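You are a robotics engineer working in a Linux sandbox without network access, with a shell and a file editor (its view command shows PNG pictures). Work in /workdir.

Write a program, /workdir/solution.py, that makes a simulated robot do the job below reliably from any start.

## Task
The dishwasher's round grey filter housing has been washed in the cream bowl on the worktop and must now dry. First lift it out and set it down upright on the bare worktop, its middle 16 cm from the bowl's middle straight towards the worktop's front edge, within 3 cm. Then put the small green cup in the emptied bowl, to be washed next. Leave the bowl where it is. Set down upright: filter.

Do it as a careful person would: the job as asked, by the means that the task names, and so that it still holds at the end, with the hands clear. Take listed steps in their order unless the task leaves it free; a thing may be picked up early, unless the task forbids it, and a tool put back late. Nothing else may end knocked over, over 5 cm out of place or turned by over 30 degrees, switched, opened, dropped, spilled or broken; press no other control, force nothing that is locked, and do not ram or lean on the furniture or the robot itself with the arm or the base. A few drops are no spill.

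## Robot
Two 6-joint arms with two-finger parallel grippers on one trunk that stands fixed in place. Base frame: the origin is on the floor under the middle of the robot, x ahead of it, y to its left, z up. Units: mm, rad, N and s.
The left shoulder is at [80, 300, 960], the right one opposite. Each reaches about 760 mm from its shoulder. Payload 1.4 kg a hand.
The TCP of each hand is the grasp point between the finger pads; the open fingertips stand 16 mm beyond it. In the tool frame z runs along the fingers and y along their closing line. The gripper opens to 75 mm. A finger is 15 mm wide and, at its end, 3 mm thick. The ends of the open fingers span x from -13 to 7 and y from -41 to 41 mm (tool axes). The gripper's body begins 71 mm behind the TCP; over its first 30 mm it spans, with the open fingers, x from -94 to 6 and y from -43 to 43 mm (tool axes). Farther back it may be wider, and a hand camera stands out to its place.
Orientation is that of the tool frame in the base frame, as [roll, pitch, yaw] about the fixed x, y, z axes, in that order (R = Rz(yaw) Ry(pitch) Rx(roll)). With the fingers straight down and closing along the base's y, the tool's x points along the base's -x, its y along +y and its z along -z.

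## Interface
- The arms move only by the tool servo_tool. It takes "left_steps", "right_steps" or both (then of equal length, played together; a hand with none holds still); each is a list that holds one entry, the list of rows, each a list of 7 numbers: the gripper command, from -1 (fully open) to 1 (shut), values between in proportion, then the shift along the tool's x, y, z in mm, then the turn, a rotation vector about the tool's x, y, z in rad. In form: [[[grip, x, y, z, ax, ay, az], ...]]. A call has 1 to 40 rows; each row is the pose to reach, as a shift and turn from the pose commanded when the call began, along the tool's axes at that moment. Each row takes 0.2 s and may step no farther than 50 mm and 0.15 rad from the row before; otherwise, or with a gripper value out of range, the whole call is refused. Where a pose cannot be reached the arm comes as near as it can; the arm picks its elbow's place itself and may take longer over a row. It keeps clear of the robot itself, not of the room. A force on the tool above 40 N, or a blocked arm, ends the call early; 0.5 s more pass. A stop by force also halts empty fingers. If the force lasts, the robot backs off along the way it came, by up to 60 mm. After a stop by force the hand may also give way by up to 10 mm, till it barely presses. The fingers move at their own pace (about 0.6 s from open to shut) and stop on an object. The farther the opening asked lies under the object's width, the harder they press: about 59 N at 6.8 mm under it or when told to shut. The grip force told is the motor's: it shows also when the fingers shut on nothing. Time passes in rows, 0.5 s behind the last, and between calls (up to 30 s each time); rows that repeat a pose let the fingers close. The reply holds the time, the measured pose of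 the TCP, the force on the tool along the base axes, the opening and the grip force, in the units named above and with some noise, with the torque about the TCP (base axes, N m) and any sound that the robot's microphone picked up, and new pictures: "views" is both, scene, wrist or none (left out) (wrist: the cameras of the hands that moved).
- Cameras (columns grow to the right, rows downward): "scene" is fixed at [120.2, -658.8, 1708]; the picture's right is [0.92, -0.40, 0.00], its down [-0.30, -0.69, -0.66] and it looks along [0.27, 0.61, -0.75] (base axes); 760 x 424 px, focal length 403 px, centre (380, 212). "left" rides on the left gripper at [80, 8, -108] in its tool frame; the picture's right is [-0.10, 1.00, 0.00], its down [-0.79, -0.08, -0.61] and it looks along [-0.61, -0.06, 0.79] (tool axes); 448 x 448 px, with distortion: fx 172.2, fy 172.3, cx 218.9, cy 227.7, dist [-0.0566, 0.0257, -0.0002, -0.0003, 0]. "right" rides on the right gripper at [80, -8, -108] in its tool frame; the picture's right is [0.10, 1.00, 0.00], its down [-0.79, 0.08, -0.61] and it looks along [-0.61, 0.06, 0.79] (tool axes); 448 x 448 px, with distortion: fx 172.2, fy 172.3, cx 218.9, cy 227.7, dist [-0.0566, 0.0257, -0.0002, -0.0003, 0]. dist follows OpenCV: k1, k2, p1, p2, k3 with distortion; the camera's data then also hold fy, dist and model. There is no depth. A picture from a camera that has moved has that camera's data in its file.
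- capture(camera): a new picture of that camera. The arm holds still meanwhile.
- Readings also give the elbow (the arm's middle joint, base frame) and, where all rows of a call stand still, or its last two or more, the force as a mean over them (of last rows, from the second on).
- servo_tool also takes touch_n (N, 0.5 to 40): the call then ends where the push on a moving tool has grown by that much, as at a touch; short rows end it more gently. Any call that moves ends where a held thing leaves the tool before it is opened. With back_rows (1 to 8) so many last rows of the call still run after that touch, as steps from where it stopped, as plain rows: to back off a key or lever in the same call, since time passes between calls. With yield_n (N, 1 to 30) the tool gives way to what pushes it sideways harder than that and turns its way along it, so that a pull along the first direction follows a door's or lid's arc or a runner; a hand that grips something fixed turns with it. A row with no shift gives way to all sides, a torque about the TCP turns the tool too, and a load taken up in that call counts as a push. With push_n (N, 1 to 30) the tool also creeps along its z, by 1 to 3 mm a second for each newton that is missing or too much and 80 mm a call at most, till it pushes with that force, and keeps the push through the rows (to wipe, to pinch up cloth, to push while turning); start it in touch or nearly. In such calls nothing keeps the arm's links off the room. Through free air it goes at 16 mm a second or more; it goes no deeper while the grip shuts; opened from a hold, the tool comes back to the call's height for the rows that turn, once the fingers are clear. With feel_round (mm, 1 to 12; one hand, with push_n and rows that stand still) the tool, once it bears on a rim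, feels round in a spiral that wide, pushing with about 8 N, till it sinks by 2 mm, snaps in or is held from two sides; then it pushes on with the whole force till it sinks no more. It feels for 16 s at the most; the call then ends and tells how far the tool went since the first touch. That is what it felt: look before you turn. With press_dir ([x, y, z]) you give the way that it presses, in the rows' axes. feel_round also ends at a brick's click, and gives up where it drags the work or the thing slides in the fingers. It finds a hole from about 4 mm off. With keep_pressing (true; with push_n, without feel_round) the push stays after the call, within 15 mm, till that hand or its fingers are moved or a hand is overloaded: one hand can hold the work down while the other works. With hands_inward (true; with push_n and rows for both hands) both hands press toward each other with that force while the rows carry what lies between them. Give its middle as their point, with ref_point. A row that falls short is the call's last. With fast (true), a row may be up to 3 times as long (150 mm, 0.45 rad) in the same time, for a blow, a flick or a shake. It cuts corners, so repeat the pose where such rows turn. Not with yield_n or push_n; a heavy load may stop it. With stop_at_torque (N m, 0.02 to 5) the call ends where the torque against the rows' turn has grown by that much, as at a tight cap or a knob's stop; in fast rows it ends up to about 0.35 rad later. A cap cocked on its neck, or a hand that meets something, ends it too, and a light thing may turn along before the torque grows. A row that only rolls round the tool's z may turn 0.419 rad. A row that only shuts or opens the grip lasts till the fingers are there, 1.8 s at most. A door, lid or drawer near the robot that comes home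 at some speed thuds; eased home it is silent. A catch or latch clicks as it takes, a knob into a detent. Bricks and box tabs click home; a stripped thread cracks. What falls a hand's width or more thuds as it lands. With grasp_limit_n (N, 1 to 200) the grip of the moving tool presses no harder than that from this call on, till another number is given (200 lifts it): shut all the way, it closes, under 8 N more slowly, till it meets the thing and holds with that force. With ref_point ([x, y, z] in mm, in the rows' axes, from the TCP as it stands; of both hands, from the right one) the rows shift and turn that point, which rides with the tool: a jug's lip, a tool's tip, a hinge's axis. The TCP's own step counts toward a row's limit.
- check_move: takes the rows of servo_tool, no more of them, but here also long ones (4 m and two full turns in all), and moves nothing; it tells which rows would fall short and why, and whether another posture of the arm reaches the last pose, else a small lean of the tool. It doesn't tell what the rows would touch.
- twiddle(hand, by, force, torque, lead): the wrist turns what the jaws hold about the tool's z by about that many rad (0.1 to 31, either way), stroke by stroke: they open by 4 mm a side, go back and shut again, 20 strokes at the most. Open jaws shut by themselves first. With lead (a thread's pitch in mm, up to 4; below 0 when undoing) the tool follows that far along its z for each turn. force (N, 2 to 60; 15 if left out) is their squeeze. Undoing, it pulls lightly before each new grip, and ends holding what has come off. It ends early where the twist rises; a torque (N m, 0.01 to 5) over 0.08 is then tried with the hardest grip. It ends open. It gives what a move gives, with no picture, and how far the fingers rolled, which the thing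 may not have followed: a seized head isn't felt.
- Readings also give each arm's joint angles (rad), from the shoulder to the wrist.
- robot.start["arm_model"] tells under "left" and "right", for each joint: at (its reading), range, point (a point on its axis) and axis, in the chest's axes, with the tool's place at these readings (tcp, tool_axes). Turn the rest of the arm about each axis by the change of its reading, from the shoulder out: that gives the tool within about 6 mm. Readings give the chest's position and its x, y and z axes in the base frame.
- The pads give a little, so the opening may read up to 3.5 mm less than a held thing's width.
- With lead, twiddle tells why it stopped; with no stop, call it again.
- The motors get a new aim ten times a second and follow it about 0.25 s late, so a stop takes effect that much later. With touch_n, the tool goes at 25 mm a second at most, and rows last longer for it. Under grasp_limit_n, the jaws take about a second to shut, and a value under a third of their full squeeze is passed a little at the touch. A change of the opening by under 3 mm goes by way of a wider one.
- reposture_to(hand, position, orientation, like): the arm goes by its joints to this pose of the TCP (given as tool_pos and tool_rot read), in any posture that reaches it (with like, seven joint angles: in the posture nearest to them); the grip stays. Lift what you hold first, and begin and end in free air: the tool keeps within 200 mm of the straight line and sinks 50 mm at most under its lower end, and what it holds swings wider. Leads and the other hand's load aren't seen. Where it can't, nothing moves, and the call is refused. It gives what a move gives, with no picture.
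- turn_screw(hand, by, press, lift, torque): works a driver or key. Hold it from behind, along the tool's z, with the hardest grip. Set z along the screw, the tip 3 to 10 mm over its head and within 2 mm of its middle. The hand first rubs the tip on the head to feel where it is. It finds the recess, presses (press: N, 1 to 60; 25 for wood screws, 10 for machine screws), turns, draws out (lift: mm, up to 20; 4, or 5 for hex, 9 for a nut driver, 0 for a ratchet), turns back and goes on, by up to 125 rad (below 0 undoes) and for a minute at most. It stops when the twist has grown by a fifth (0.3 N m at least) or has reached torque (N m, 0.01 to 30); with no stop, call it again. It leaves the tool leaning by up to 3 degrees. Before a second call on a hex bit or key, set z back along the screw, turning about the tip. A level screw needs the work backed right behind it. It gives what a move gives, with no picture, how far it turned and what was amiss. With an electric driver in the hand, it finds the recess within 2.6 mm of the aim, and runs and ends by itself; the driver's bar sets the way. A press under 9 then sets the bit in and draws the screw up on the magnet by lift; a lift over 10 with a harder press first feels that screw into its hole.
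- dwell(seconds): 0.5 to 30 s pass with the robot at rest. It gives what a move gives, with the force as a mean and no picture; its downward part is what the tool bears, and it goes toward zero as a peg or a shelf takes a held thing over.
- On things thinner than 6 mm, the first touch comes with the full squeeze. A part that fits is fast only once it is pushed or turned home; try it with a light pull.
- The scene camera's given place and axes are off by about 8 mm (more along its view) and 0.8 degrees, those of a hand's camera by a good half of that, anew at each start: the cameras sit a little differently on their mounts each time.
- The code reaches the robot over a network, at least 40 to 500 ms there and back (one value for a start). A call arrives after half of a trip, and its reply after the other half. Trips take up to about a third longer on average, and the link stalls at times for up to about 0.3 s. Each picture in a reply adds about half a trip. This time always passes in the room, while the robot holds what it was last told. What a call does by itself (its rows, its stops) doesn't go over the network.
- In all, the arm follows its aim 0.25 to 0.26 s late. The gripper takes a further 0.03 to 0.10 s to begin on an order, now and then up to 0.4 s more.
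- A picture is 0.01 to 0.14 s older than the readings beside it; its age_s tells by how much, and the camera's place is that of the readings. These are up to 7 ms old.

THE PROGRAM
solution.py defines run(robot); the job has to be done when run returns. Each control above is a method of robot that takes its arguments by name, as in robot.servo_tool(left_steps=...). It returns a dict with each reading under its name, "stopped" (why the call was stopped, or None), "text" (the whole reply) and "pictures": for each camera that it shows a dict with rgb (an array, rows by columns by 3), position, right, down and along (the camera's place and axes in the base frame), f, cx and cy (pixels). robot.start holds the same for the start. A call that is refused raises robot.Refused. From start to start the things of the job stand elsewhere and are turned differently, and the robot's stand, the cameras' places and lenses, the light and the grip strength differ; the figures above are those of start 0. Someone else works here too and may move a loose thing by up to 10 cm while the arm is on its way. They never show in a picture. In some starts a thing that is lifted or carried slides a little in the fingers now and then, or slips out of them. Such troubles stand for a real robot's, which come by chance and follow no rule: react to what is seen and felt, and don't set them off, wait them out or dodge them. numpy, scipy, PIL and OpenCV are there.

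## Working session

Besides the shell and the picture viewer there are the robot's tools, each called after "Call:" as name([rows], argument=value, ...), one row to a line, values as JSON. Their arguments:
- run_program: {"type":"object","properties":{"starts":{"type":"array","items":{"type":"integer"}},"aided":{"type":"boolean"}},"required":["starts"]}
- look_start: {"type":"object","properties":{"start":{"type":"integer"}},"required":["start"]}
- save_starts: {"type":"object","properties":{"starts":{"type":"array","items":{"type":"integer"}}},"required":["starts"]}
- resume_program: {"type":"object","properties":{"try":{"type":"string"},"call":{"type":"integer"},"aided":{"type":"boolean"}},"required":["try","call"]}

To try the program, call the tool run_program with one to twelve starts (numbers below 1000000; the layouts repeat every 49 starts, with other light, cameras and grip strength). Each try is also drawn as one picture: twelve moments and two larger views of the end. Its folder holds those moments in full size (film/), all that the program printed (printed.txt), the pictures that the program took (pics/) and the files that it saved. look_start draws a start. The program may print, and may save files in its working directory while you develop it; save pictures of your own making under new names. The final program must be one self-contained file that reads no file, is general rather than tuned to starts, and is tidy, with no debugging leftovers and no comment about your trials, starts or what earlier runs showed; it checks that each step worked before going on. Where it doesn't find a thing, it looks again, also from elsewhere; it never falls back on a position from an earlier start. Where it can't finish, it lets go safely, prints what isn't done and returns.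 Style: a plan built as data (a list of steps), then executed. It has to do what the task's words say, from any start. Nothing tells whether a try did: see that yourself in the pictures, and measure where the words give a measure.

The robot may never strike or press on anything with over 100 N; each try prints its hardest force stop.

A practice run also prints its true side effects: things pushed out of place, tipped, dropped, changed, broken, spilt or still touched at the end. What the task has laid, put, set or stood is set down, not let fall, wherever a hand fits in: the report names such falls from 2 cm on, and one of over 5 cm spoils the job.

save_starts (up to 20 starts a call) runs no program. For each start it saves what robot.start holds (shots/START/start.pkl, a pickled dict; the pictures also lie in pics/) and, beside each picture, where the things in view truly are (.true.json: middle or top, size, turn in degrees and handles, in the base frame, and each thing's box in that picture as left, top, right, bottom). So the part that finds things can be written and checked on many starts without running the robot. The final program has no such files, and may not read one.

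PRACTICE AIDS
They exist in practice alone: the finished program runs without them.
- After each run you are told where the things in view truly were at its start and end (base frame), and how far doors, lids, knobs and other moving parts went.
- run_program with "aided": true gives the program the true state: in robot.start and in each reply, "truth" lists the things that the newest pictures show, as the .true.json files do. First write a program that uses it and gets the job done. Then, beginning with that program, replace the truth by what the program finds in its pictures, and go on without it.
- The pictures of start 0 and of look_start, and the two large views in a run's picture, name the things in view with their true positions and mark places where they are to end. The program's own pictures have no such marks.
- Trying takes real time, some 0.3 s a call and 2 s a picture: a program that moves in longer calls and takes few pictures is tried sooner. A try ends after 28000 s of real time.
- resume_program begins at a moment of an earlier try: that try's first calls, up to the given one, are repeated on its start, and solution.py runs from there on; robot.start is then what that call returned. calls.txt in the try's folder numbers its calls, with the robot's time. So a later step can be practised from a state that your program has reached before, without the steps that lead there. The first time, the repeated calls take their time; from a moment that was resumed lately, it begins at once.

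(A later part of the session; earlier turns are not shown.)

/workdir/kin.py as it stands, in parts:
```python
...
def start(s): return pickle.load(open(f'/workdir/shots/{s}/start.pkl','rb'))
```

```bash
cd /workdir && ls && cat src/a_head.py && cat src/b_vision.py
```

```text
col.pkl
colstat.py
dev.py
errmodel.py
fing.py
fitfing.py
fitshape.py
kin.py
mont.py
pics
runs
shape.pkl
shots
solution.py
src
start0
study.py
t1.py
tab.py
view
"""Lift the dishwasher filter out of the bowl, stand it on the worktop, put the green cup in the bowl.

Things are found by fitting models of their shapes to the pictures: roughly in the scene camera,
then finely in the camera of the hand that takes them. All lengths are mm, all angles rad.
"""
import itertools
from dataclasses import dataclass, replace

import cv2
import numpy as np
from scipy.spatial.transform import Rotation

WORKTOP_Z = 910.0
UP = np.array([0.0, 0.0, 1.0])
X_AXIS, Y_AXIS = np.eye(3)[:2]
rad = np.radians


# ---------------------------------------------------------------- geometry

def turn(axis, angle):
    x, y, z = axis
    k = np.array([[0, -z, y], [z, 0, -x], [-y, x, 0]])
    return np.eye(3) + np.sin(angle) * k + (1 - np.cos(angle)) * k @ k


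def from_rotvec(vector):
    return cv2.Rodrigues(np.asarray(vector, float))[0]


def to_rotvec(matrix):
    return cv2.Rodrigues(np.ascontiguousarray(matrix))[0].ravel()


def unit(vector):
    return vector / (np.linalg.norm(vector, axis=-1, keepdims=True) + 1e-12)


def wrap(angle, period=2 * np.pi):
    return (angle + period / 2) % period - period / 2


def bearing(vector):
    return np.arctan2(vector[1], vector[0])


def level(angle):
    return np.array([np.cos(angle), np.sin(angle), 0.0])


def flat_distance(a, b):
    return float(np.hypot(a[0] - b[0], a[1] - b[1]))


def least_turn(a, b):
    """The smallest rotation that takes direction a to direction b."""
    normal = np.cross(a, b)
    return turn(unit(normal), np.arctan2(np.linalg.norm(normal), a @ b))


@dataclass(frozen=True)
class Pose:
    p: np.ndarray
    R: np.ndarray

    def __matmul__(self, other):
        return Pose(self.p + self.R @ other.p, self.R @ other.R)

    def inverse(self):
        return Pose(-self.R.T @ self.p, self.R.T)

    def apply(self, points):
        return np.asarray(points, float) @ self.R.T + self.p

    def shifted(self, shift):
        return Pose(self.p + shift, self.R)

    def spun(self, angle):
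        return Pose(self.p, self.R @ turn(UP, angle))

    def towards(self, other, share):
        part = from_rotvec(share * to_rotvec(other.R @ self.R.T))
        return Pose(self.p + share * (other.p - self.p), part @ self.R)

    @property
    def yaw(self):
        return bearing(self.R[:, 0])

    @property
    def lean(self):
        return float(np.arccos(np.clip(self.R[2, 2], -1, 1)))


def standing(x, y, z=WORKTOP_Z, yaw=0.0):
    return Pose(np.array([x, y, z], float), turn(UP, yaw))


# ---------------------------------------------------------------- shapes

WOOD, CREAM, MESH, FRAME, GREEN, WHITE, DARK, OTHER, LINING = range(9)


def sheet(grid, colours):
    """Quads between the rings of a grid [ring, point, xyz], one colour for each band."""
    after = np.roll(grid, -1, axis=1)
    quads = np.stack([grid[:-1], after[:-1], after[1:], grid[1:]], axis=2)
    return quads.reshape(-1, 4, 3), np.repeat(colours, grid.shape[1])


def lathe(profile, sides=32):
    """A round body from (radius, height, colour of the next band), outside going up."""
    radius, height, colour = np.array(profile, float).T
    around = np.arange(sides) * 2 * np.pi / sides
    radius = radius[:, None] * (1 + (np.pi / sides) ** 2 / 3)
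    grid = np.stack(np.broadcast_arrays(radius * np.cos(around), radius * np.sin(around), height[:, None]), -1)
    return sheet(grid, colour[:-1].astype(int))


def tube(path, thickness, width, colour, sides=8):
    """A handle along a path of (x, z) points."""
    path = np.array([[x, 0, z] for x, z in path], float)
    across = np.cross(Y_AXIS, unit(np.gradient(path, axis=0)))
    around = np.arange(sides) * 2 * np.pi / sides
    grid = (path[:, None] + thickness / 2 * np.cos(around)[:, None] * across[:, None]
            + width / 2 * np.sin(around)[:, None] * Y_AXIS)
    return sheet(grid, [colour] * (len(path) - 1))


class Shape:
    """A thing's surface. Its origin is under its middle, its x axis points along its handle."""

    def __init__(self, name, height, radius, body, handle=None, period=2 * np.pi):
        parts = [body] + ([handle] if handle else [])
        self.name, self.height, self.radius, self.period = name, height, radius, period
        self.quads = np.concatenate([quads for quads, _ in parts])
        self.colours = np.concatenate([colours for _, colours in parts])
        self.on_handle = np.arange(len(self.quads)) >= len(body[0])
        self.centres = self.quads.mean(1)
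        self.normals = unit(np.cross(self.quads[:, 2] - self.quads[:, 0], self.quads[:, 3] - self.quads[:, 1]))
        self.middle = UP * height / 2


BAR_HEIGHT, BAR_RADIUS = 81.0, 4.0
FILTER_SEAT, CUP_SEAT = 14.0, 7.0

BOWL = Shape("bowl", 68, 75, lathe([
    (0, 0, CREAM), (32, 0, CREAM), (43, 9, CREAM), (56, 22, CREAM), (68, 40, CREAM), (73.3, 55, CREAM),
    (74.5, 66.5, CREAM), (72.3, 68, LINING), (70, 54, LINING), (64.5, 40, LINING), (53, 24, LINING),
    (39, 13, LINING), (22, 7, LINING), (0, 6, LINING)], 40))
FILTER = Shape("filter", 85, 42.5, lathe([
    (0, 0, MESH), (18, 0, MESH), (34, 0, FRAME), (38.5, 0, FRAME), (38.5, 7, FRAME), (37, 7, MESH),
    (38, 20, MESH), (38.5, 35, FRAME), (41, 35, FRAME), (41, 42, FRAME), (38.7, 42, MESH), (39, 55, MESH),
    (39.5, 69, FRAME), (42.5, 69, FRAME), (42.5, 75.2, FRAME), (38, 75.2, FRAME), (38, 69, MESH),
    (37.7, 55, MESH), (37.3, 42, FRAME), (37, 35, MESH), (36.5, 20, MESH), (36, 7, FRAME), (35, 2, MESH),
    (18, 2, MESH), (0, 2, MESH)]),
    tube([(-39.5, 74), (-38.5, 79), *[(x, BAR_HEIGHT) for x in np.linspace(-34.5, 34.5, 7)], (38.5, 79), (39.5, 74)],
         2 * BAR_RADIUS, 2 * BAR_RADIUS, FRAME), period=np.pi)
CUP = Shape("cup", 56, 30, lathe([
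    (0, 0, GREEN), (17.4, 0, GREEN), (23.5, 13, GREEN), (29, 28, GREEN), (29.3, 42, GREEN), (30, 55, WHITE),
    (28.5, 56, WHITE), (26.5, 42, WHITE), (25, 28, WHITE), (15, 6, WHITE), (0, 5, WHITE)], 28),
    tube([(27 + 22.5 * np.cos(a), 36 + 15.5 * np.sin(a)) for a in np.linspace(-1.6, 1.5, 10)], 6.5, 9, GREEN))

# A finger's cross-sections in the tool frame: z, thickness, least x. Its greatest x is 7 throughout.
FINGER = np.array([(-54, 22, -65), (-40, 17, -48), (-25, 10.3, -31), (-10, 5.3, -21.5), (4, 3, -11.5), (11.6, 1.3, -3.5)])
PALM = Shape("palm", 0, 0, sheet(np.array([
    [(x * size - 44 * (1 - size), y * size, z) for x, y in ((8, -64), (8, 64), (-94, 64), (-94, -64))]
    for z, size in ((-110, 1), (-80, 1), (-52, 1), (-52, 0.5), (-52, 0))]), [DARK] * 4))


def fingers(opening):
    sides = []
    for side in (1, -1):
        inner = opening / 2 - 0.7
        rings = [[(7, inner, z), (7, opening / 2 + thick, z), (back, opening / 2 + min(thick, 3), z),
                  (back, inner, z)][::side] for z, thick, back in FINGER]
        rings.append([np.mean(rings[-1], axis=0)] * 4)
        sides.append(sheet(np.array(rings) * (1, side, 1), [DARK] * len(FINGER)))
    return Shape("fingers", 0, 0, *sides)


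# ---------------------------------------------------------------- pictures

# Each colour's shades as (share, mean, spread) of warmth, tint and log brightness, less those of the wood.
COLOUR_MODELS = {
    WOOD: [(1.0, (0.0, 0.0, 0.0), (0.055, 0.022, 0.3)), (0.3, (0.06, -0.02, -0.8), (0.08, 0.04, 0.45))],
    CREAM: [(0.4, (-0.19, -0.02, 0.35), (0.055, 0.03, 0.45)), (0.15, (-0.09, -0.09, -0.6), (0.08, 0.04, 0.55)),
            (0.15, (-0.075, -0.025, 0.35), (0.035, 0.015, 0.25))],
    MESH: [(0.3, (-0.33, 0.04, 0.25), (0.07, 0.022, 0.4))],
    FRAME: [(0.3, (-0.36, 0.04, -0.45), (0.06, 0.03, 0.45))],
    GREEN: [(0.8, (-0.2, -0.95, -0.6), (0.16, 0.33, 0.7))],
    WHITE: [(0.08, (-0.25, 0.02, 0.4), (0.05, 0.025, 0.5))],
    DARK: [(0.5, (-0.29, 0.04, -1.9), (0.11, 0.08, 0.45))],
    OTHER: [(0.3, (0.0, 0.1, 0.0), (0.6, 0.4, 1.0))],
}


class View:
    """A picture freed of distortion, with its camera and each pixel's likelihood of each colour."""

    def __init__(self, picture, offset=np.zeros(3)):
        self.K = np.array([[picture["f"], 0, picture["cx"]], [0, picture.get("fy", picture["f"]), picture["cy"]],
                           [0, 0, 1]])
        axes = Rotation.from_matrix(np.array([picture[k] for k in ("right", "down", "along")]).T).as_matrix()
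        self.camera = Pose(np.array(picture["position"]) + axes @ offset, axes)
        rgb = np.ascontiguousarray(picture["rgb"])
        if picture.get("dist") is not None:
            rgb = cv2.undistort(rgb, self.K, np.array(picture["dist"], float))
        self.rgb = rgb.astype(np.float32)
        self.size = np.array(rgb.shape[1::-1])
        self.colour = self._classify()

    def project(self, points):
        local = (np.asarray(points, float) - self.camera.p) @ self.camera.R
        pixels = local[..., :2] / np.maximum(local[..., 2:], 1.0) * self.K.diagonal()[:2] + self.K[:2, 2]
        return pixels, local[..., 2]

    def shows(self, points, margin=0):
        pixels, depth = self.project(points)
        return (depth > 30) & np.all((pixels >= margin) & (pixels <= self.size - 1 - margin), axis=-1)

    def ray(self, pixels):
        plane = (np.asarray(pixels, float) - self.K[:2, 2]) / self.K.diagonal()[:2]
        return np.concatenate([plane, np.ones_like(plane[..., :1])], -1) @ self.camera.R.T

    def at_height(self, pixel, z):
        ray = self.ray(pixel)
        return self.camera.p + ray * (z - self.camera.p[2]) / min(ray[2], -1e-3)

    def _classify(self):
        log = np.log(cv2.GaussianBlur(self.rgb, (0, 0), 0.6) + 6)
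        red, green, blue = cv2.split(log)
        features = np.dstack([(red - blue) / 2, (red + blue) / 2 - green, green])
        worktop = np.array(list(itertools.product(range(400, 900, 10), range(-400, 600, 10), [WORKTOP_Z])))
        pixels = np.unique(self.project(worktop[self.shows(worktop)])[0].astype(int), axis=0)
        samples = features[pixels[:, 1], pixels[:, 0]]
        samples = samples[(samples[:, 0] > 0.13) & (samples[:, 1] > -0.2)]
        features -= np.median(samples, axis=0) if len(samples) > 50 else (0.3, -0.05, 4.6)
        self.features = features
        likely = np.zeros(features.shape[:2] + (len(COLOUR_MODELS),), np.float32)
        for colour, models in COLOUR_MODELS.items():
            for share, mean, spread in models:
                gap = (((features - np.float32(mean)) / np.float32(spread)) ** 2).sum(-1)
                likely[..., colour] += share / np.prod(spread) * (1 + gap / 12) ** -7.5
        return likely / likely.sum(-1, keepdims=True)


def sample(image, pixels):
    """Values of an image of up to four channels at real-valued places [n, m, 2]."""
    return cv2.remap(image, pixels.astype(np.float32), None, cv2.INTER_LINEAR, borderMode=cv2.BORDER_REPLICATE)


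# How far a pixel of each colour (columns) speaks for a surface of each colour (rows; WOOD is the background).
EVIDENCE = np.float32([
    [1.0, 0.0, 0.0, 0.0, 0.0, 0.3, 0.0, 0.5],
    [0.0, 1.0, 0.0, 0.0, 0.0, 0.4, 0.0, 0.0],
    [0.0, 0.0, 1.0, 0.8, 0.0, 0.4, 0.0, 0.0],
    [0.0, 0.0, 0.8, 1.0, 0.0, 0.3, 0.3, 0.0],
    [0.0, 0.0, 0.0, 0.0, 1.0, 0.0, 0.0, 0.0],
    [0.0, 0.6, 0.7, 0.6, 0.0, 1.0, 0.4, 0.0],
    [0.0, 0.0, 0.0, 0.5, 0.0, 0.0, 1.0, 0.0],
    [0.0, 0.0, 0.0, 0.0, 0.0, 0.0, 0.0, 1.0],
    [0.0, 1.0, 0.0, 0.0, 0.0, 0.4, 0.1, 0.0],
])


class Drawing:
    """The first of some (shape, pose) things as a view would show it, the others hiding what they do."""

    def __init__(self, view, things, scale=1, margin=3):
        self.view, self.scale = view, scale
        corners, ranges, colours, own, on_handle = [], [], [], [], []
        for number, (shape, pose) in enumerate(things):
            sight = pose.apply(shape.centres) - view.camera.p
            pixels, depth = view.project(pose.apply(shape.quads))
            facing = (((shape.normals @ pose.R.T) * sight).sum(1) < 0) & (depth.min(1) > 15)
            corners.append(pixels[facing])
            ranges.append(np.linalg.norm(sight[facing], axis=1))
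            colours.append(shape.colours[facing])
            own.append(np.full(facing.sum(), number == 0))
            on_handle.append(shape.on_handle[facing] & (number == 0))
        outline = corners[0].reshape(-1, 2) if len(corners[0]) else np.zeros((1, 2))
        self.low = np.clip(np.floor(outline.min(0)) - margin, 0, view.size - 2).astype(int)
        self.high = np.clip(np.ceil(outline.max(0)) + margin + 1, self.low + 2, view.size).astype(int)
        order = np.argsort(-np.concatenate(ranges))
        self.range, self.colour, self.own, self.on_handle = (
            np.concatenate([[blank], np.concatenate(column)[order]])
            for blank, column in ((0.0, ranges), (WOOD, colours), (False, own), (False, on_handle)))
        corners = np.clip((np.concatenate(corners)[order] - self.low) * scale, -2000, 4000)
        self.quad = np.zeros(((self.high - self.low) * scale)[::-1], np.uint16)
        for number, quad in enumerate(np.round(corners * 16).astype(np.int32), 1):
            cv2.fillConvexPoly(self.quad, quad, number, cv2.LINE_8, 4)

    def agreement(self):
        """For each of the thing's pixels, how much more it looks like the thing than like wood."""
        seen = self.view.colour[self.low[1]:self.high[1], self.low[0]:self.high[0]]
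        mask = self.own[self.quad]
        return (seen[mask] * (EVIDENCE[self.colour[self.quad[mask]]] - EVIDENCE[WOOD])).sum(1)

    def edges(self, spacing=3):
        """Points on the thing's own colour borders: pixel, outward normal, quads inside and outside."""
        colours = np.where(self.own, self.colour, -1)[self.quad]
        found = [np.zeros((0, 4))]
        for colour in np.unique(self.colour[self.own]):
            contours, _ = cv2.findContours((colours == colour).astype(np.uint8), cv2.RETR_LIST, cv2.CHAIN_APPROX_NONE)
            for contour in (c[:, 0].astype(float) for c in contours if len(c) > 12 * self.scale):
                along = unit(np.roll(contour, -2 * self.scale, 0) - np.roll(contour, 2 * self.scale, 0))
                found.append(np.c_[contour, -along[:, 1], along[:, 0]][::spacing * self.scale])
        at, normal = np.hsplit(np.concatenate(found), 2)
        beyond = np.clip(np.round(at + 1.6 * normal), 0, np.array(self.quad.shape[::-1]) - 1).astype(int)
        inner, outer = self.quad[at[:, 1].astype(int), at[:, 0].astype(int)], self.quad[beyond[:, 1], beyond[:, 0]]
        keep = (self.colour[inner] != self.colour[outer]) & (inner > outer)
        return at[keep] / self.scale + self.low, normal[keep], inner[keep], outer[keep]


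def colour_borders(view, lines, steps, inside, outside):
    """Where along each line the inside's colour gives way to the outside's, and how clearly."""
    seen = np.dstack([sample(view.colour[..., k:k + 4], lines) for k in (0, 4)])
    lead = np.einsum("nmk,nk->nm", seen, EVIDENCE[inside] - EVIDENCE[outside])
    span = max(3, len(steps) // 4)
    total = np.cumsum(np.pad(lead, ((0, 0), (span + 1, span)), mode="edge"), axis=1)
    before = (total[:, span:-span - 1] - total[:, :-2 * span - 1]) / span
    after = (total[:, 2 * span + 1:] - total[:, span + 1:-span]) / span
    best = np.argmax((before - after) * (1 - 0.3 * (steps / steps[-1]) ** 2), axis=1)
    rows = np.arange(len(best))
    return steps[best], np.clip(2 * np.minimum(before[rows, best], -after[rows, best]), 0, 1)


def sharp_borders(view, lines, steps):
    """Where along each line the picture changes fastest, and how clearly."""
    seen = sample(view.rgb, lines)
    change = np.linalg.norm(seen[:, 4:] - seen[:, :-4], axis=2) / np.sqrt(seen.mean((1, 2)) + 20)[:, None]
    steps = steps[2:-2]
    best = np.argmax(change * (1 - 0.5 * (steps / steps[-1]) ** 2), axis=1).clip(1, len(steps) - 2)
    left, peak, right = (change[np.arange(len(best)), best + k] for k in (-1, 0, 1))
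    fraction = np.clip((right - left) / (2 * np.maximum(2 * peak - left - right, 1e-6)), -0.5, 0.5)
    clear = np.clip(peak / 3, 0, 1) * (peak >= np.maximum(left, right))
    return steps[best] + fraction * (steps[1] - steps[0]), clear


def align(view, shape, pose, others, prior, slack, reaches):
    """Move a pose till its drawing's borders lie on the picture's.

    slack is how far the thing may be from prior: (sideways, in height, in lean).
    A reach is how many pixels a round searches; the short ones go by sharpness instead of colour.
    """
    stiffness = np.diag(1 / np.array([slack[0], slack[0], slack[1], slack[2], slack[2], 1e-3]) ** 2)
    for reach in reaches:
        drawing = Drawing(view, [(shape, pose)] + others, scale=1 if reach > 6 else 3)
        at, normal, inner, outer = drawing.edges()
        if len(at) < 12:
            break
        steps = np.arange(-reach, reach + 0.1, 0.5)
        lines = at[:, None] + steps[:, None] * normal[:, None]
        if reach > 3:
            offset, weight = colour_borders(view, lines, steps, drawing.colour[inner], drawing.colour[outer])
        else:
            offset, weight = sharp_borders(view, lines, steps)
        middle = pose.apply(shape.middle)
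        points = view.camera.p + unit(view.ray(at)) * drawing.range[inner, None]
        moves = [np.broadcast_to(axis, points.shape) for axis in np.eye(3)]
        moves += [np.cross(axis, points - middle) for axis in np.eye(3)]
        slope = np.stack([((view.project(points + 1e-3 * move)[0] - at) * normal).sum(1) / 1e-3 for move in moves], 1)
        drift = np.r_[middle - prior.apply(shape.middle), to_rotvec(least_turn(prior.R[:, 2], pose.R[:, 2]))[:2], 0]
        noise, step = max(0.6, reach / 4), np.zeros(6)
        for softness in (3, 2, 1, 1):
            trust = weight / (1 + ((offset - slope @ step) / (softness * noise)) ** 2) / (2.5 * noise) ** 2
            step = np.linalg.solve(slope.T * trust @ slope + stiffness, slope.T * trust @ offset - stiffness @ drift)
        rotation = from_rotvec(step[3:]) @ pose.R
        pose = Pose(middle + step[:3] - rotation @ shape.middle, rotation)
    return pose


def slide(view, shape, pose, others, reach):
    """Shift a pose across the picture, by up to reach pixels, to where its colours fit best."""
    drawing = Drawing(view, [(shape, pose)] + others, margin=6)
    own = drawing.own[drawing.quad]
    colours = drawing.colour[drawing.quad]
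    around = cv2.dilate(own.astype(np.uint8), np.ones((11, 11))).astype(bool) & (drawing.quad == 0)
    padded = np.pad(view.colour, ((reach, reach), (reach, reach), (0, 0)))
    window = padded[drawing.low[1]:drawing.high[1] + 2 * reach, drawing.low[0]:drawing.high[0] + 2 * reach]
    fit = np.zeros((2 * reach + 1, 2 * reach + 1))
    for colour in np.unique(colours[own]):
        weights = np.float32(own & (colours == colour)) - 0.5 * around * np.mean(colours[own] == colour)
        fit += cv2.matchTemplate(window @ (EVIDENCE[colour] - EVIDENCE[WOOD]), np.float32(weights), cv2.TM_CCORR)
    row, column = np.unravel_index(np.argmax(fit), fit.shape)
    middle = pose.apply(shape.middle)
    pixel, _ = view.project(middle)
    sight = unit(view.ray(pixel + (column - reach, row - reach)))
    return pose.shifted(view.camera.p + sight * np.linalg.norm(middle - view.camera.p) - middle)


def handle_fit(view, shape, pose, others):
    """How well the picture shows a handle where this pose has it."""
    if shape is CUP:
        return Drawing(view, [(shape, pose)] + others).agreement().sum()
    along = np.linspace(-26, 26, 14)
    bar = view.project(pose.apply(np.c_[along, 0 * along, 0 * along + BAR_HEIGHT]))[0]
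    direction = unit(bar[-1] - bar[0])
    half = BAR_RADIUS * view.K[0, 0] / view.project(pose.apply(UP * BAR_HEIGHT))[1]
    across = np.array([-half - 1.2, -0.6 * half, 0.6 * half, half + 1.2])[:, None] * (-direction[1], direction[0])
    seen = np.log(sample(view.rgb, bar[:, None] + across) + 10)
    return sum(np.median(np.linalg.norm(seen[:, a] - seen[:, b], axis=1)) for a, b in ((0, 1), (3, 2)))


def spin_to_handle(view, shape, pose, others, within=np.pi):
    """Turn a pose about its own axis till its handle lies on the picture's."""
    angles = np.arange(-1, 1, 1 / 24) * min(within, shape.period / 2)
    fits = np.array([handle_fit(view, shape, pose.spun(angle), others) for angle in angles])
    good = np.clip(fits - fits.max() + 0.15 * np.ptp(fits) + 1e-9, 0, None)
    gaps = wrap(angles - angles[np.argmax(fits)], shape.period)
    good[np.abs(gaps) > shape.period / 8] = 0
    return pose.spun(angles[np.argmax(fits)] + np.average(gaps, weights=good))
```

```bash
cd /workdir && cat solution.py && cat dev.py && cat kin.py && cat mont.py
```

```text
import numpy as np, pickle
from scipy.spatial.transform import Rotation as Rot
np.set_printoptions(precision=1,suppress=True,linewidth=200)
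r=np.radians
def rot(axis,a):
    x,y,z=axis; K=np.array([[0,-z,y],[z,0,-x],[-y,x,0]])
    return np.eye(3)+np.sin(a)*K+(1-np.cos(a))*K@K
def tool(az,tilt,roll=0): return rot([0,0,1],az)@rot([0,1,0],-tilt)@np.diag([-1.,1,-1])@rot([0,0,1],roll)
LOG=[];idx=[0,1,3,4,5,6]
class Arm:
    def __init__(s,robot,side):
        m=robot.start['arm_model'][side]
        s.at=np.array(m['at'])[idx]; s.rng=np.array(m['range'])[idx]
        o=np.array([0,0,960.])
        s.pt=np.array(m['point'])[idx]+o; a=np.array(m['axis'])[idx]; s.ax=a/np.linalg.norm(a,axis=1)[:,None]
        s.tcp=np.array(m['tcp'])+o; s.R0=Rot.from_matrix(np.array(m['tool_axes']).T).as_matrix()
        s.robot=robot;s.side=side;s.read(robot.start);s.cp,s.cR=s.p.copy(),s.R.copy();s.g=-1;s.cq=s.q.copy()
    def fk(s,q):
        R=np.eye(3);t=np.zeros(3);P=[];A=[]
        for i in range(6):
            P.append(R@s.pt[i]+t);A.append(R@s.ax[i])
            Q=rot(s.ax[i],q[i]-s.at[i]); t=t+R@(s.pt[i]-Q@s.pt[i]); R=R@Q
        return R@s.tcp+t,R@s.R0,np.array(P),np.array(A)
    def ik(s,p,R,q=None):
        q=(s.at if q is None else q).copy()
        lo,hi=s.rng[:,0]+.03,s.rng[:,1]-.03; lo[2]=0.4
        for it in range(80):
            t,Q,P,A=s.fk(q)
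            e=np.r_[p-t,200*Rot.from_matrix(R@Q.T).as_rotvec()]
            if np.linalg.norm(e)<0.05: return q
            J=np.r_[np.cross(A,t-P).T,200*A.T]
            d=J.T@np.linalg.solve(J@J.T+50*np.eye(6),e)
            d*=min(1,0.4/np.abs(d).max()); q=np.clip(q+d,lo,hi)
        return None
    def read(s,o):
        s.o=o;s.p=np.array(o[s.side+'_tool_pos']);s.R=Rot.from_euler('xyz',o[s.side+'_tool_rot']).as_matrix();s.q=np.array(o[s.side+'_joint angles'])[idx]
    def log(s,tag,o):
        s.read(o)
        extra=[l for l in o['text'].split('\n') if not l.startswith(('left_','right_','chest','clock','left joints','right joints'))]
        print(s.side[0],tag,'t',o['clock'],'cmd',s.cp,'err',s.p-s.cp,'lag',1000*(s.cq-s.q),'fk',s.fk(s.q)[0]-s.p,o[s.side+'_force'],extra)
        LOG.append((s.side,tag,s.cp,s.cR,s.cq,dict(o)))
    def rep(s,p,R):
        o=s.robot.reposture_to(hand=s.side,position=list(map(float,p)),orientation=list(map(float,Rot.from_matrix(R).as_euler('xyz'))))
        s.cp,s.cR=np.array(p,float),R; s.cq=s.ik(s.cp,R,s.q); s.log('rep',o)
    def goq(s,q,g=None,hold=2,tag='',**kw):
        if g is not None: s.g=g
        p,R=s.fk(q)[:2]
        n=int(max(1,np.ceil(np.linalg.norm(p-s.cp)/30),np.ceil(np.abs(q-s.cq).max()/0.1),np.ceil(Rot.from_matrix(s.cR.T@R).magnitude()/0.1)))
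        rows=[]
        for k in list(range(1,n+1))+[n]*hold:
            a,B=s.fk(s.cq+(q-s.cq)*k/n)[:2]
            rows.append([float(s.g),*map(float,s.cR.T@(a-s.cp)),*map(float,Rot.from_matrix(s.cR.T@B).as_rotvec())])
        o=s.robot.servo_tool(**{s.side+'_steps':[rows]},**kw); s.cp,s.cR,s.cq=p,R,q; s.log(tag,o)
    def go(s,p,R,**kw):
        q=s.ik(np.array(p,float),R,s.cq)
        if q is None: print('no ik',p); return
        s.goq(q,**kw)
def run(robot):
    T={t['name']:t for t in robot.start['truth']}
    b=np.array(T['dishwasher filter']['centre']);b[2]=1008
    c=np.array(T['used espresso cup']['centre']);c[2]=955
    L=Arm(robot,'left');Rr=Arm(robot,'right')
    for A,y in((L,300),(Rr,-300)):
        A.rep([300,y,1090],tool(0,r(30)))
    L.go([380,300,1130],tool(0,r(40)),tag='up',views='wrist')
    for t,ro,az,be in((55,-90,0,0),(50,-90,0,20),(55,0,-30,0),(55,0,20,0),(40,0,-10,0)):
        R=tool(r(az),r(t),r(ro))@rot([0,1,0],r(be)); z=R[:,2]
        for d in (140,100,60):
            L.go(b-z*d+[0,0,35],R,tag=f'bowl{t},{ro},{az},{d}',views='wrist')
        if ro==-90 and be==0:
            q0=L.cq.copy()
            for j in range(6):
                for sg in (1,-1):
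                    q=q0.copy(); q[j]+=sg*0.04; L.goq(q,tag=f'j{j}{sg}')
            L.goq(q0,tag='back')
        L.go(b-z*140+[0,0,45],R,tag='out')
    az=np.arctan2(c[1]-300,c[0]-60)
    L.go([380,200,1130],tool(az/2,r(50)),tag='mid')
    R=tool(az,r(55));z=R[:,2]
    for d in (160,120,80):
        L.go(c-z*d+[0,0,30],R,tag=f'cup{d}',views='wrist')
    L.go(c-z*160+[0,0,50],R,tag='out')
    L.go([330,300,1110],tool(0,r(30)),tag='home')
    az=np.arctan2(c[1]+300,c[0]-60)
    for t,da in((25,0),(25,50),(45,-30)):
        R=tool(az+r(da),r(t));z=R[:,2]
        for d in (130,90,50):
            Rr.go(c-z*d+[0,0,25],R,tag=f'cup{t},{da},{d}',views='wrist')
        Rr.go(c-z*130+[0,0,25],R,tag='out')
    pickle.dump(LOG,open('log.pkl','wb'))
import pickle, json, glob, time
for f in ('a_head','b_vision'): exec(open(f'/workdir/src/{f}.py').read())
from mont import mont
from kin import truth, start
np.set_printoptions(precision=1,suppress=True,linewidth=200)
def overlay(view,things,size=260,pad=12,zoomto=0):
    d=Drawing(view,[things[zoomto]],margin=pad); c=(d.low+d.high)//2; h=int(max(d.high-d.low))//2+1
    k=size/(2*h)
    M=np.array([[k,0,-(c[0]-h)*k],[0,k,-(c[1]-h)*k]])
    im=cv2.warpAffine((255*(view.rgb/255)**0.75).astype(np.uint8),M,(size,size),flags=cv2.INTER_CUBIC)
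    for i,t in enumerate(things):
        d=Drawing(view,[t]+things[:i]+things[i+1:],scale=3)
        at=d.edges(1)[0]
        for x,y in np.round((at-(c-h))*k).astype(int):
            if 0<=x<size and 0<=y<size: im[y,x]=[(255,0,0),(255,255,0),(255,0,255)][{'bowl':0,'filter':1}.get(t[0].name,2)]
    return im
def true_poses(T):
    out={}
    for n,sh in (('used cereal bowl',BOWL),('dishwasher filter',FILTER),('used espresso cup',CUP)):
        if n in T:
            t=T[n]; out[sh.name]=standing(*t['centre'][:2],t['centre'][2]-sh.height/2,rad(t['yaw']))
    return out
import numpy as np, pickle, json
from scipy.spatial.transform import Rotation as Rot
def rot(axis,a):
    x,y,z=axis; K=np.array([[0,-z,y],[z,0,-x],[-y,x,0]])
    return np.eye(3)+np.sin(a)*K+(1-np.cos(a))*K@K
class Kin:
    def __init__(s,start,side):
        m=start['arm_model'][side]; idx=[0,1,3,4,5,6]
        s.at=np.array(m['at'])[idx]; s.rng=np.array(m['range'])[idx]
        o=np.array([0,0,960.])
        s.pt=np.array(m['point'])[idx]+o; a=np.array(m['axis'])[idx]; s.ax=a/np.linalg.norm(a,axis=1)[:,None]
        s.tcp=np.array(m['tcp'])+o; s.R0=Rot.from_matrix(np.array(m['tool_axes']).T).as_matrix()
    def fk(s,q):
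        R=np.eye(3);t=np.zeros(3);P=[];A=[]
        for i in range(6):
            P.append(R@s.pt[i]+t);A.append(R@s.ax[i])
            Q=rot(s.ax[i],q[i]-s.at[i]); t=t+R@(s.pt[i]-Q@s.pt[i]); R=R@Q
        return R@s.tcp+t,R@s.R0,np.array(P),np.array(A)
    def ik(s,p,R,q=None):
        q=(s.at if q is None else q).copy()
        lo,hi=s.rng[:,0].copy(),s.rng[:,1].copy(); lo[2]=0.3
        for it in range(60):
            t,Q,P,A=s.fk(q)
            e=np.r_[p-t,200*Rot.from_matrix(R@Q.T).as_rotvec()]
            if np.linalg.norm(e)<0.3: return q
            J=np.r_[np.cross(A,t-P).T,200*A.T]
            d=J.T@np.linalg.solve(J@J.T+100*np.eye(6),e)
            d*=min(1,0.4/np.abs(d).max()); q=np.clip(q+d,lo,hi)
        return None
def tool(az,tilt,roll=0):
    R=np.diag([-1.,1,-1])
    return rot([0,0,1],az)@rot([0,1,0],-tilt)@R@rot([0,0,1],roll)
def truth(s):
    T={}
    for c in ['left','right','scene']:
        for t in json.load(open(f'/workdir/shots/{s}/pics/000_{c}.true.json'))['things']: T[t['name']]=t
    return T
def start(s): return pickle.load(open(f'/workdir/shots/{s}/start.pkl','rb'))
import numpy as np, cv2
def mont(ims,cols,path='/workdir/view/z.png',labels=None):
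    h=max(i.shape[0] for i in ims);w=max(i.shape[1] for i in ims);rows=-(-len(ims)//cols)
    W=np.zeros((h*rows,w*cols,3),np.uint8)
    for k,i in enumerate(ims):
        if i.ndim==2: i=np.dstack([i]*3)
        W[(k//cols)*h:(k//cols)*h+i.shape[0],(k%cols)*w:(k%cols)*w+i.shape[1]]=i
        if labels: cv2.putText(W,str(labels[k]),((k%cols)*w+3,(k//cols)*h+14),0,0.45,(255,255,0),1)
    cv2.imwrite(path,W[:,:,::-1])
```

View /workdir/start0/pics/000_scene.png

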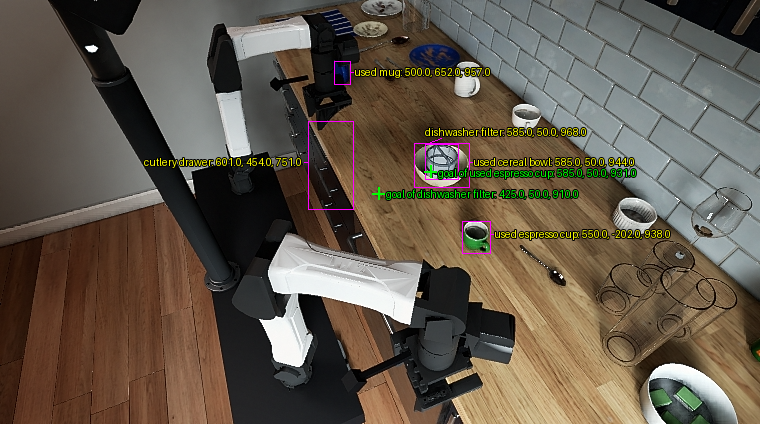

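```bash
cd /workdir && ls runs runs/005_start4 runs/005_start4/pics | head -80; cat errmodel.py; cat t1.py; python -c "
from kin import *
s=start(0)
import pprint; pprint.pprint(s['arm_model']); print(s.keys())
print(json.load(open('shots/0/pics/000_scene.true.json')))
"
```

```text
runs:
002_start1
004_start33
005_start0
005_start29
005_start33
005_start4

runs/005_start4:
calls.txt
film
film.png
log.pkl
pics
printed.txt
solution.py

runs/005_start4/pics:
000_left.json
000_left.png
000_right.json
000_right.png
000_scene.json
000_scene.png
003_left.json
003_left.png
004_left.json
004_left.png
006_left.json
006_left.png
007_left.json
007_left.png
025_left.json
025_left.png
027_left.json
027_left.png
028_left.json
028_left.png
030_left.json
030_left.png
032_left.json
032_left.png
033_left.json
033_left.png
037_left.json
037_left.png
038_left.json
038_left.png
039_left.json
039_left.png
044_right.json
044_right.png
045_right.json
045_right.png
046_right.json
046_right.png
049_right.json
049_right.png
050_right.json
050_right.png
052_right.json
052_right.png
053_right.json
053_right.png
from dev import *
from kin import Kin
from scipy.optimize import least_squares
import copy
def combo(b,f,z):
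    s=copy.copy(b); s.quads=np.r_[b.quads,f.quads+UP*z]; s.colours=np.r_[b.colours,f.colours]; s.on_handle=np.r_[b.on_handle,f.on_handle]
    s.centres=s.quads.mean(1); s.normals=np.r_[b.normals,f.normals]; return s
C=combo(BOWL,FILTER,14);sl=(40,30,rad(5))
for s in (29,4,0,33):
  T=true_poses(truth(s))
  for arm in('left','right'):
    K=Kin(start(s),arm);obs=[];offs=[]
    for side,tag,p,R,q,o in pickle.load(open(f'runs/005_start{s}/log.pkl','rb')):
        if side!=arm or side not in o.get('pictures',{}): continue
        v=View(o['pictures'][side]);H=Pose(np.array(o[side+'_tool_pos']),Rotation.from_euler('xyz',o[side+'_tool_rot']).as_matrix())
        f=align(v,fingers(75),H,[(PALM,H)],H,(6,6,rad(.3)),(8,6,4,3,3,3));offs.append((H.inverse()@f).p)
        if tag=='up': continue
        sh,t=(C,T['bowl']) if 'bowl' in tag else (CUP,T['cup'])
        oc=[(fingers(75),f),(PALM,f)]
        x=align(v,sh,slide(v,sh,t,oc,60),oc,t,sl,(12,12,8,6,4,3,3,3))
        obs.append((tag,np.array(o[side+'_joint angles'])[[0,1,3,4,5,6]],H,x,t,sh))
    offs=np.array(offs);off=np.median(offs,0);print(s,arm,'mount',off,offs.std(0))
    def res(z):
        out=[]
        for tag,q,H,x,t,sh in obs:
            a,A,P,Ax=K.fk(q); lever=np.cross(Ax,a-A@[40,0,80]-P)[:,2]
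            b,B=K.fk(q+z[:6]-z[6:12]*lever/400)[:2]
            w=Pose(b,B)@Pose(a,A).inverse()@x.shifted(-H.R@off)
            out.append(np.r_[w.apply(sh.middle)-t.apply(sh.middle),np.degrees(to_rotvec(least_turn(UP,w.R[:,2])))[:2]])
        return np.array(out)
    r0=res(np.zeros(12))
    z=least_squares(lambda z:np.r_[(res(z)/[2,2,2,1,1]).ravel(),z[:6]/.03,z[6:]/.03],np.zeros(12),loss='soft_l1').x
    print('  delta',np.degrees(z[:6]),'sag',np.degrees(z[6:]),'rms before',np.sqrt((r0**2).mean(0)),'after',np.sqrt((res(z)**2).mean(0)))
    if s==29 and arm=='left':
        for o,a,b in zip(obs,r0,res(z)): print('     ',o[0],a,b)
from dev import *
ims=[];lab=[]
for s in (29,4,0,33):
    P=true_poses(truth(s))
    for side,tag,p,R,q,o in pickle.load(open(f'runs/005_start{s}/log.pkl','rb')):
        if side not in o.get('pictures',{}) or not tag.endswith((',60','80',',50')): continue
        t0=time.time();v=View(o['pictures'][side]);sl=(40,30,rad(5))
        if 'bowl' in tag:
            b=slide(v,BOWL,P['bowl'],[(FILTER,P['filter'])],60)
            f=P['filter'].shifted(b.p-P['bowl'].p)
            for reaches in ((12,12,8),(6,4),(3,3,3)):
                f=align(v,FILTER,f,[(BOWL,b)],P['filter'],sl,reaches)
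                b=align(v,BOWL,b,[(FILTER,f)],P['bowl'],sl,reaches)
            f=spin_to_handle(v,FILTER,f,[])
            th=[(BOWL,b),(FILTER,f)]
            print(s,tag,'b',b.p-P['bowl'].p,np.degrees(to_rotvec(least_turn(UP,b.R[:,2])))[:2],'f',(b.inverse()@f).p,np.degrees(to_rotvec(least_turn(UP,f.R[:,2])))[:2],round(np.degrees(f.yaw)),round(time.time()-t0,2))
        else:
            c=slide(v,CUP,P['cup'],[],60)
            c=align(v,CUP,c,[],P['cup'],sl,(12,12,8,6,4));c=spin_to_handle(v,CUP,c,[]);c=align(v,CUP,c,[],P['cup'],sl,(4,3,3,3))
            th=[(CUP,c)]
            print(s,tag,'c',c.p-P['cup'].p,np.degrees(to_rotvec(least_turn(UP,c.R[:,2])))[:2],round(np.degrees(wrap(c.yaw-P['cup'].yaw))),round(time.time()-t0,2))
        ims.append(overlay(v,th,320));lab.append(f'{s} {tag}')
mont(ims[:20],5,labels=lab)
{'left': {'at': [-0.00593, 0.08221, 0.0, 1.52524, 1.52716, 1.56329, -0.00628],
          'axis': [[0.0, 0.0, -1.0],
                   [-0.0059, 1.0, 0.0],
                   [0.0, 0.0, 0.0],
                   [-0.0059, 1.0, 0.0],
                   [-0.0059, 1.0, 0.0],
                   [1.0, 0.0059, 0.007],
                   [-0.0071, 0.0074, 0.9999]],
          'point': [[60.0, 300.0, -40.9],
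                    [80.0, 300.1, 0.0],
                    [80.0, 300.1, 0.0],
                    [101.7, 300.2, 263.1],
                    [348.7, 301.7, 314.1],
                    [388.7, 301.9, 240.4],
                    [349.5, 301.4, 204.8]],
          'range': [[-2.58309, 3.01942],
                    [-1.53589, 2.05949],
                    [0.0, 0.0],
                    [0.03491, 3.05433],
                    [-1.53589, 1.53589],
                    [0.03491, 3.10669],
                    [-2.05949, 2.05949]],
          'slides': [False, False, False, False, False, False, False],
          'tcp': [306.4, 300.5, 73.5],
          'tool_axes': [[-1.0, 0.0003, -0.0071],
                        [0.0004, 1.0, -0.0074],
                        [0.0071, -0.0074, -0.9999]]},
 'right': {'at': [-0.63181, 0.02426, 0.0, 1.58424, 1.52908, 1.56626, -0.6264],
           'axis': [[0.0, 0.0, 1.0],
                    [0.5906, 0.8069, 0.0],
                    [0.0, 0.0, 0.0],
                    [0.5906, 0.8069, 0.0],
                    [0.5906, 0.8069, 0.0],
                    [-0.8069, 0.5906, -0.0039],
                    [0.0058, 0.0013, -1.0]],
           'point': [[60.0, -300.0, -40.9],
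                     [76.2, -311.8, 0.0],
                     [76.2, -311.8, 0.0],
                     [81.3, -315.6, 263.9],
                     [280.7, -461.5, 314.6],
                     [312.8, -485.0, 240.8],
                     [281.1, -461.7, 205.3]],
           'range': [[-2.58309, 3.01942],
                     [-1.53589, 2.05949],
                     [0.0, 0.0],
                     [0.03491, 3.05433],
                     [-1.53589, 1.53589],
                     [0.03491, 3.10669],
                     [-2.05949, 2.05949]],
           'slides': [False, False, False, False, False, False, False],
           'tcp': [237.9, -461.2, 74.1],
           'tool_axes': [[-1.0, 0.0055, -0.0058],
                         [0.0055, 1.0, 0.0014],
                         [0.0058, 0.0013, -1.0]]}}
dict_keys(['stopped', 'text', 'clock', 'left_tool_pos', 'left_tool_rot', 'left_force', 'left_wrist_torque', 'left_gripper_width', 'left_grip_force', 'left_joint angles', 'left_elbow', 'right_tool_pos', 'right_tool_rot', 'right_force', 'right_wrist_torque', 'right_gripper_width', 'right_grip_force', 'right_joint angles', 'right_elbow', 'chest position', 'chest axes', 'pictures', 'arm_model'])
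{'time_s': 0.0, 'things': [{'name': 'dishwasher filter', 'centre': [585.0, 50.0, 968.0], 'size': [90.0, 82.0, 88.0], 'yaw': -90.0, 'tilt': 0, 'foot_top_z': [924.0, 1012.0], 'box': [425, 144, 458, 179]}, {'name': 'kitchen unit worktop', 'top': [689.0, 183.0, 910.0], 'size': [2273.0, 694.0], 'yaw': -90.0}, {'name': 'used espresso cup', 'centre': [550.0, -202.0, 938.0], 'size': [84.0, 60.0, 56.0], 'yaw': -85.0, 'tilt': 0, 'foot_top_z': [910.0, 966.0], 'handles': [[554.0, -240.0, 947.0]], 'box': [462, 221, 490, 253]}, {'name': 'used cereal bowl', 'centre': [585.0, 50.0, 944.0], 'size': [150.0, 148.0, 68.0], 'yaw': -90.0, 'tilt': 0, 'foot_top_z': [910.0, 978.0], 'box': [414, 143, 469, 187]}, {'name': 'dishwasher start button', 'centre': [349.0, -370.0, 828.0], 'handles': [[346.0, -370.0, 828.0]], 'moves': 'slides', 'axis': [1.0, 0.0, 0.0], 'now': -0.0, 'shut_open': [0.0, 3.0]}, {'name': 'dishwasher program button', 'centre': [349.0, -250.0, 828.0], 'handles': [[346.0, -250.0, 828.0]], 'moves': 'slides', 'axis': [1.0, 0.0, 0.0], 'now': -0.0, 'shut_open': [0.0, 3.0]}, {'name': 'dishwasher power button', 'centre': [349.0, -40.0, 828.0], 'handles': [[346.0, -40.0, 828.0]], 'moves': 'slides', 'axis': [1.0, 0.0, 0.0], 'now': -0.0, 'shut_open': [0.0, 3.0]}, {'name': 'used mug', 'centre': [500.0, 652.0, 957.0], 'size': [116.0, 78.0, 95.0], 'yaw': -90.0, 'tilt': 0, 'foot_top_z': [910.0, 1005.0], 'handles': [[500.0, 598.0, 965.0]], 'box': [334, 61, 350, 84]}, {'name': 'cutlery drawer', 'centre': [601.0, 454.0, 751.0], 'handles': [[334.0, 455.0, 806.0]], 'moves': 'slides', 'axis': [-1.0, 0.0, 0.0], 'now': 0.0, 'shut_open': [0.0, 420.0], 'box': [308, 121, 353, 209]}]}
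```

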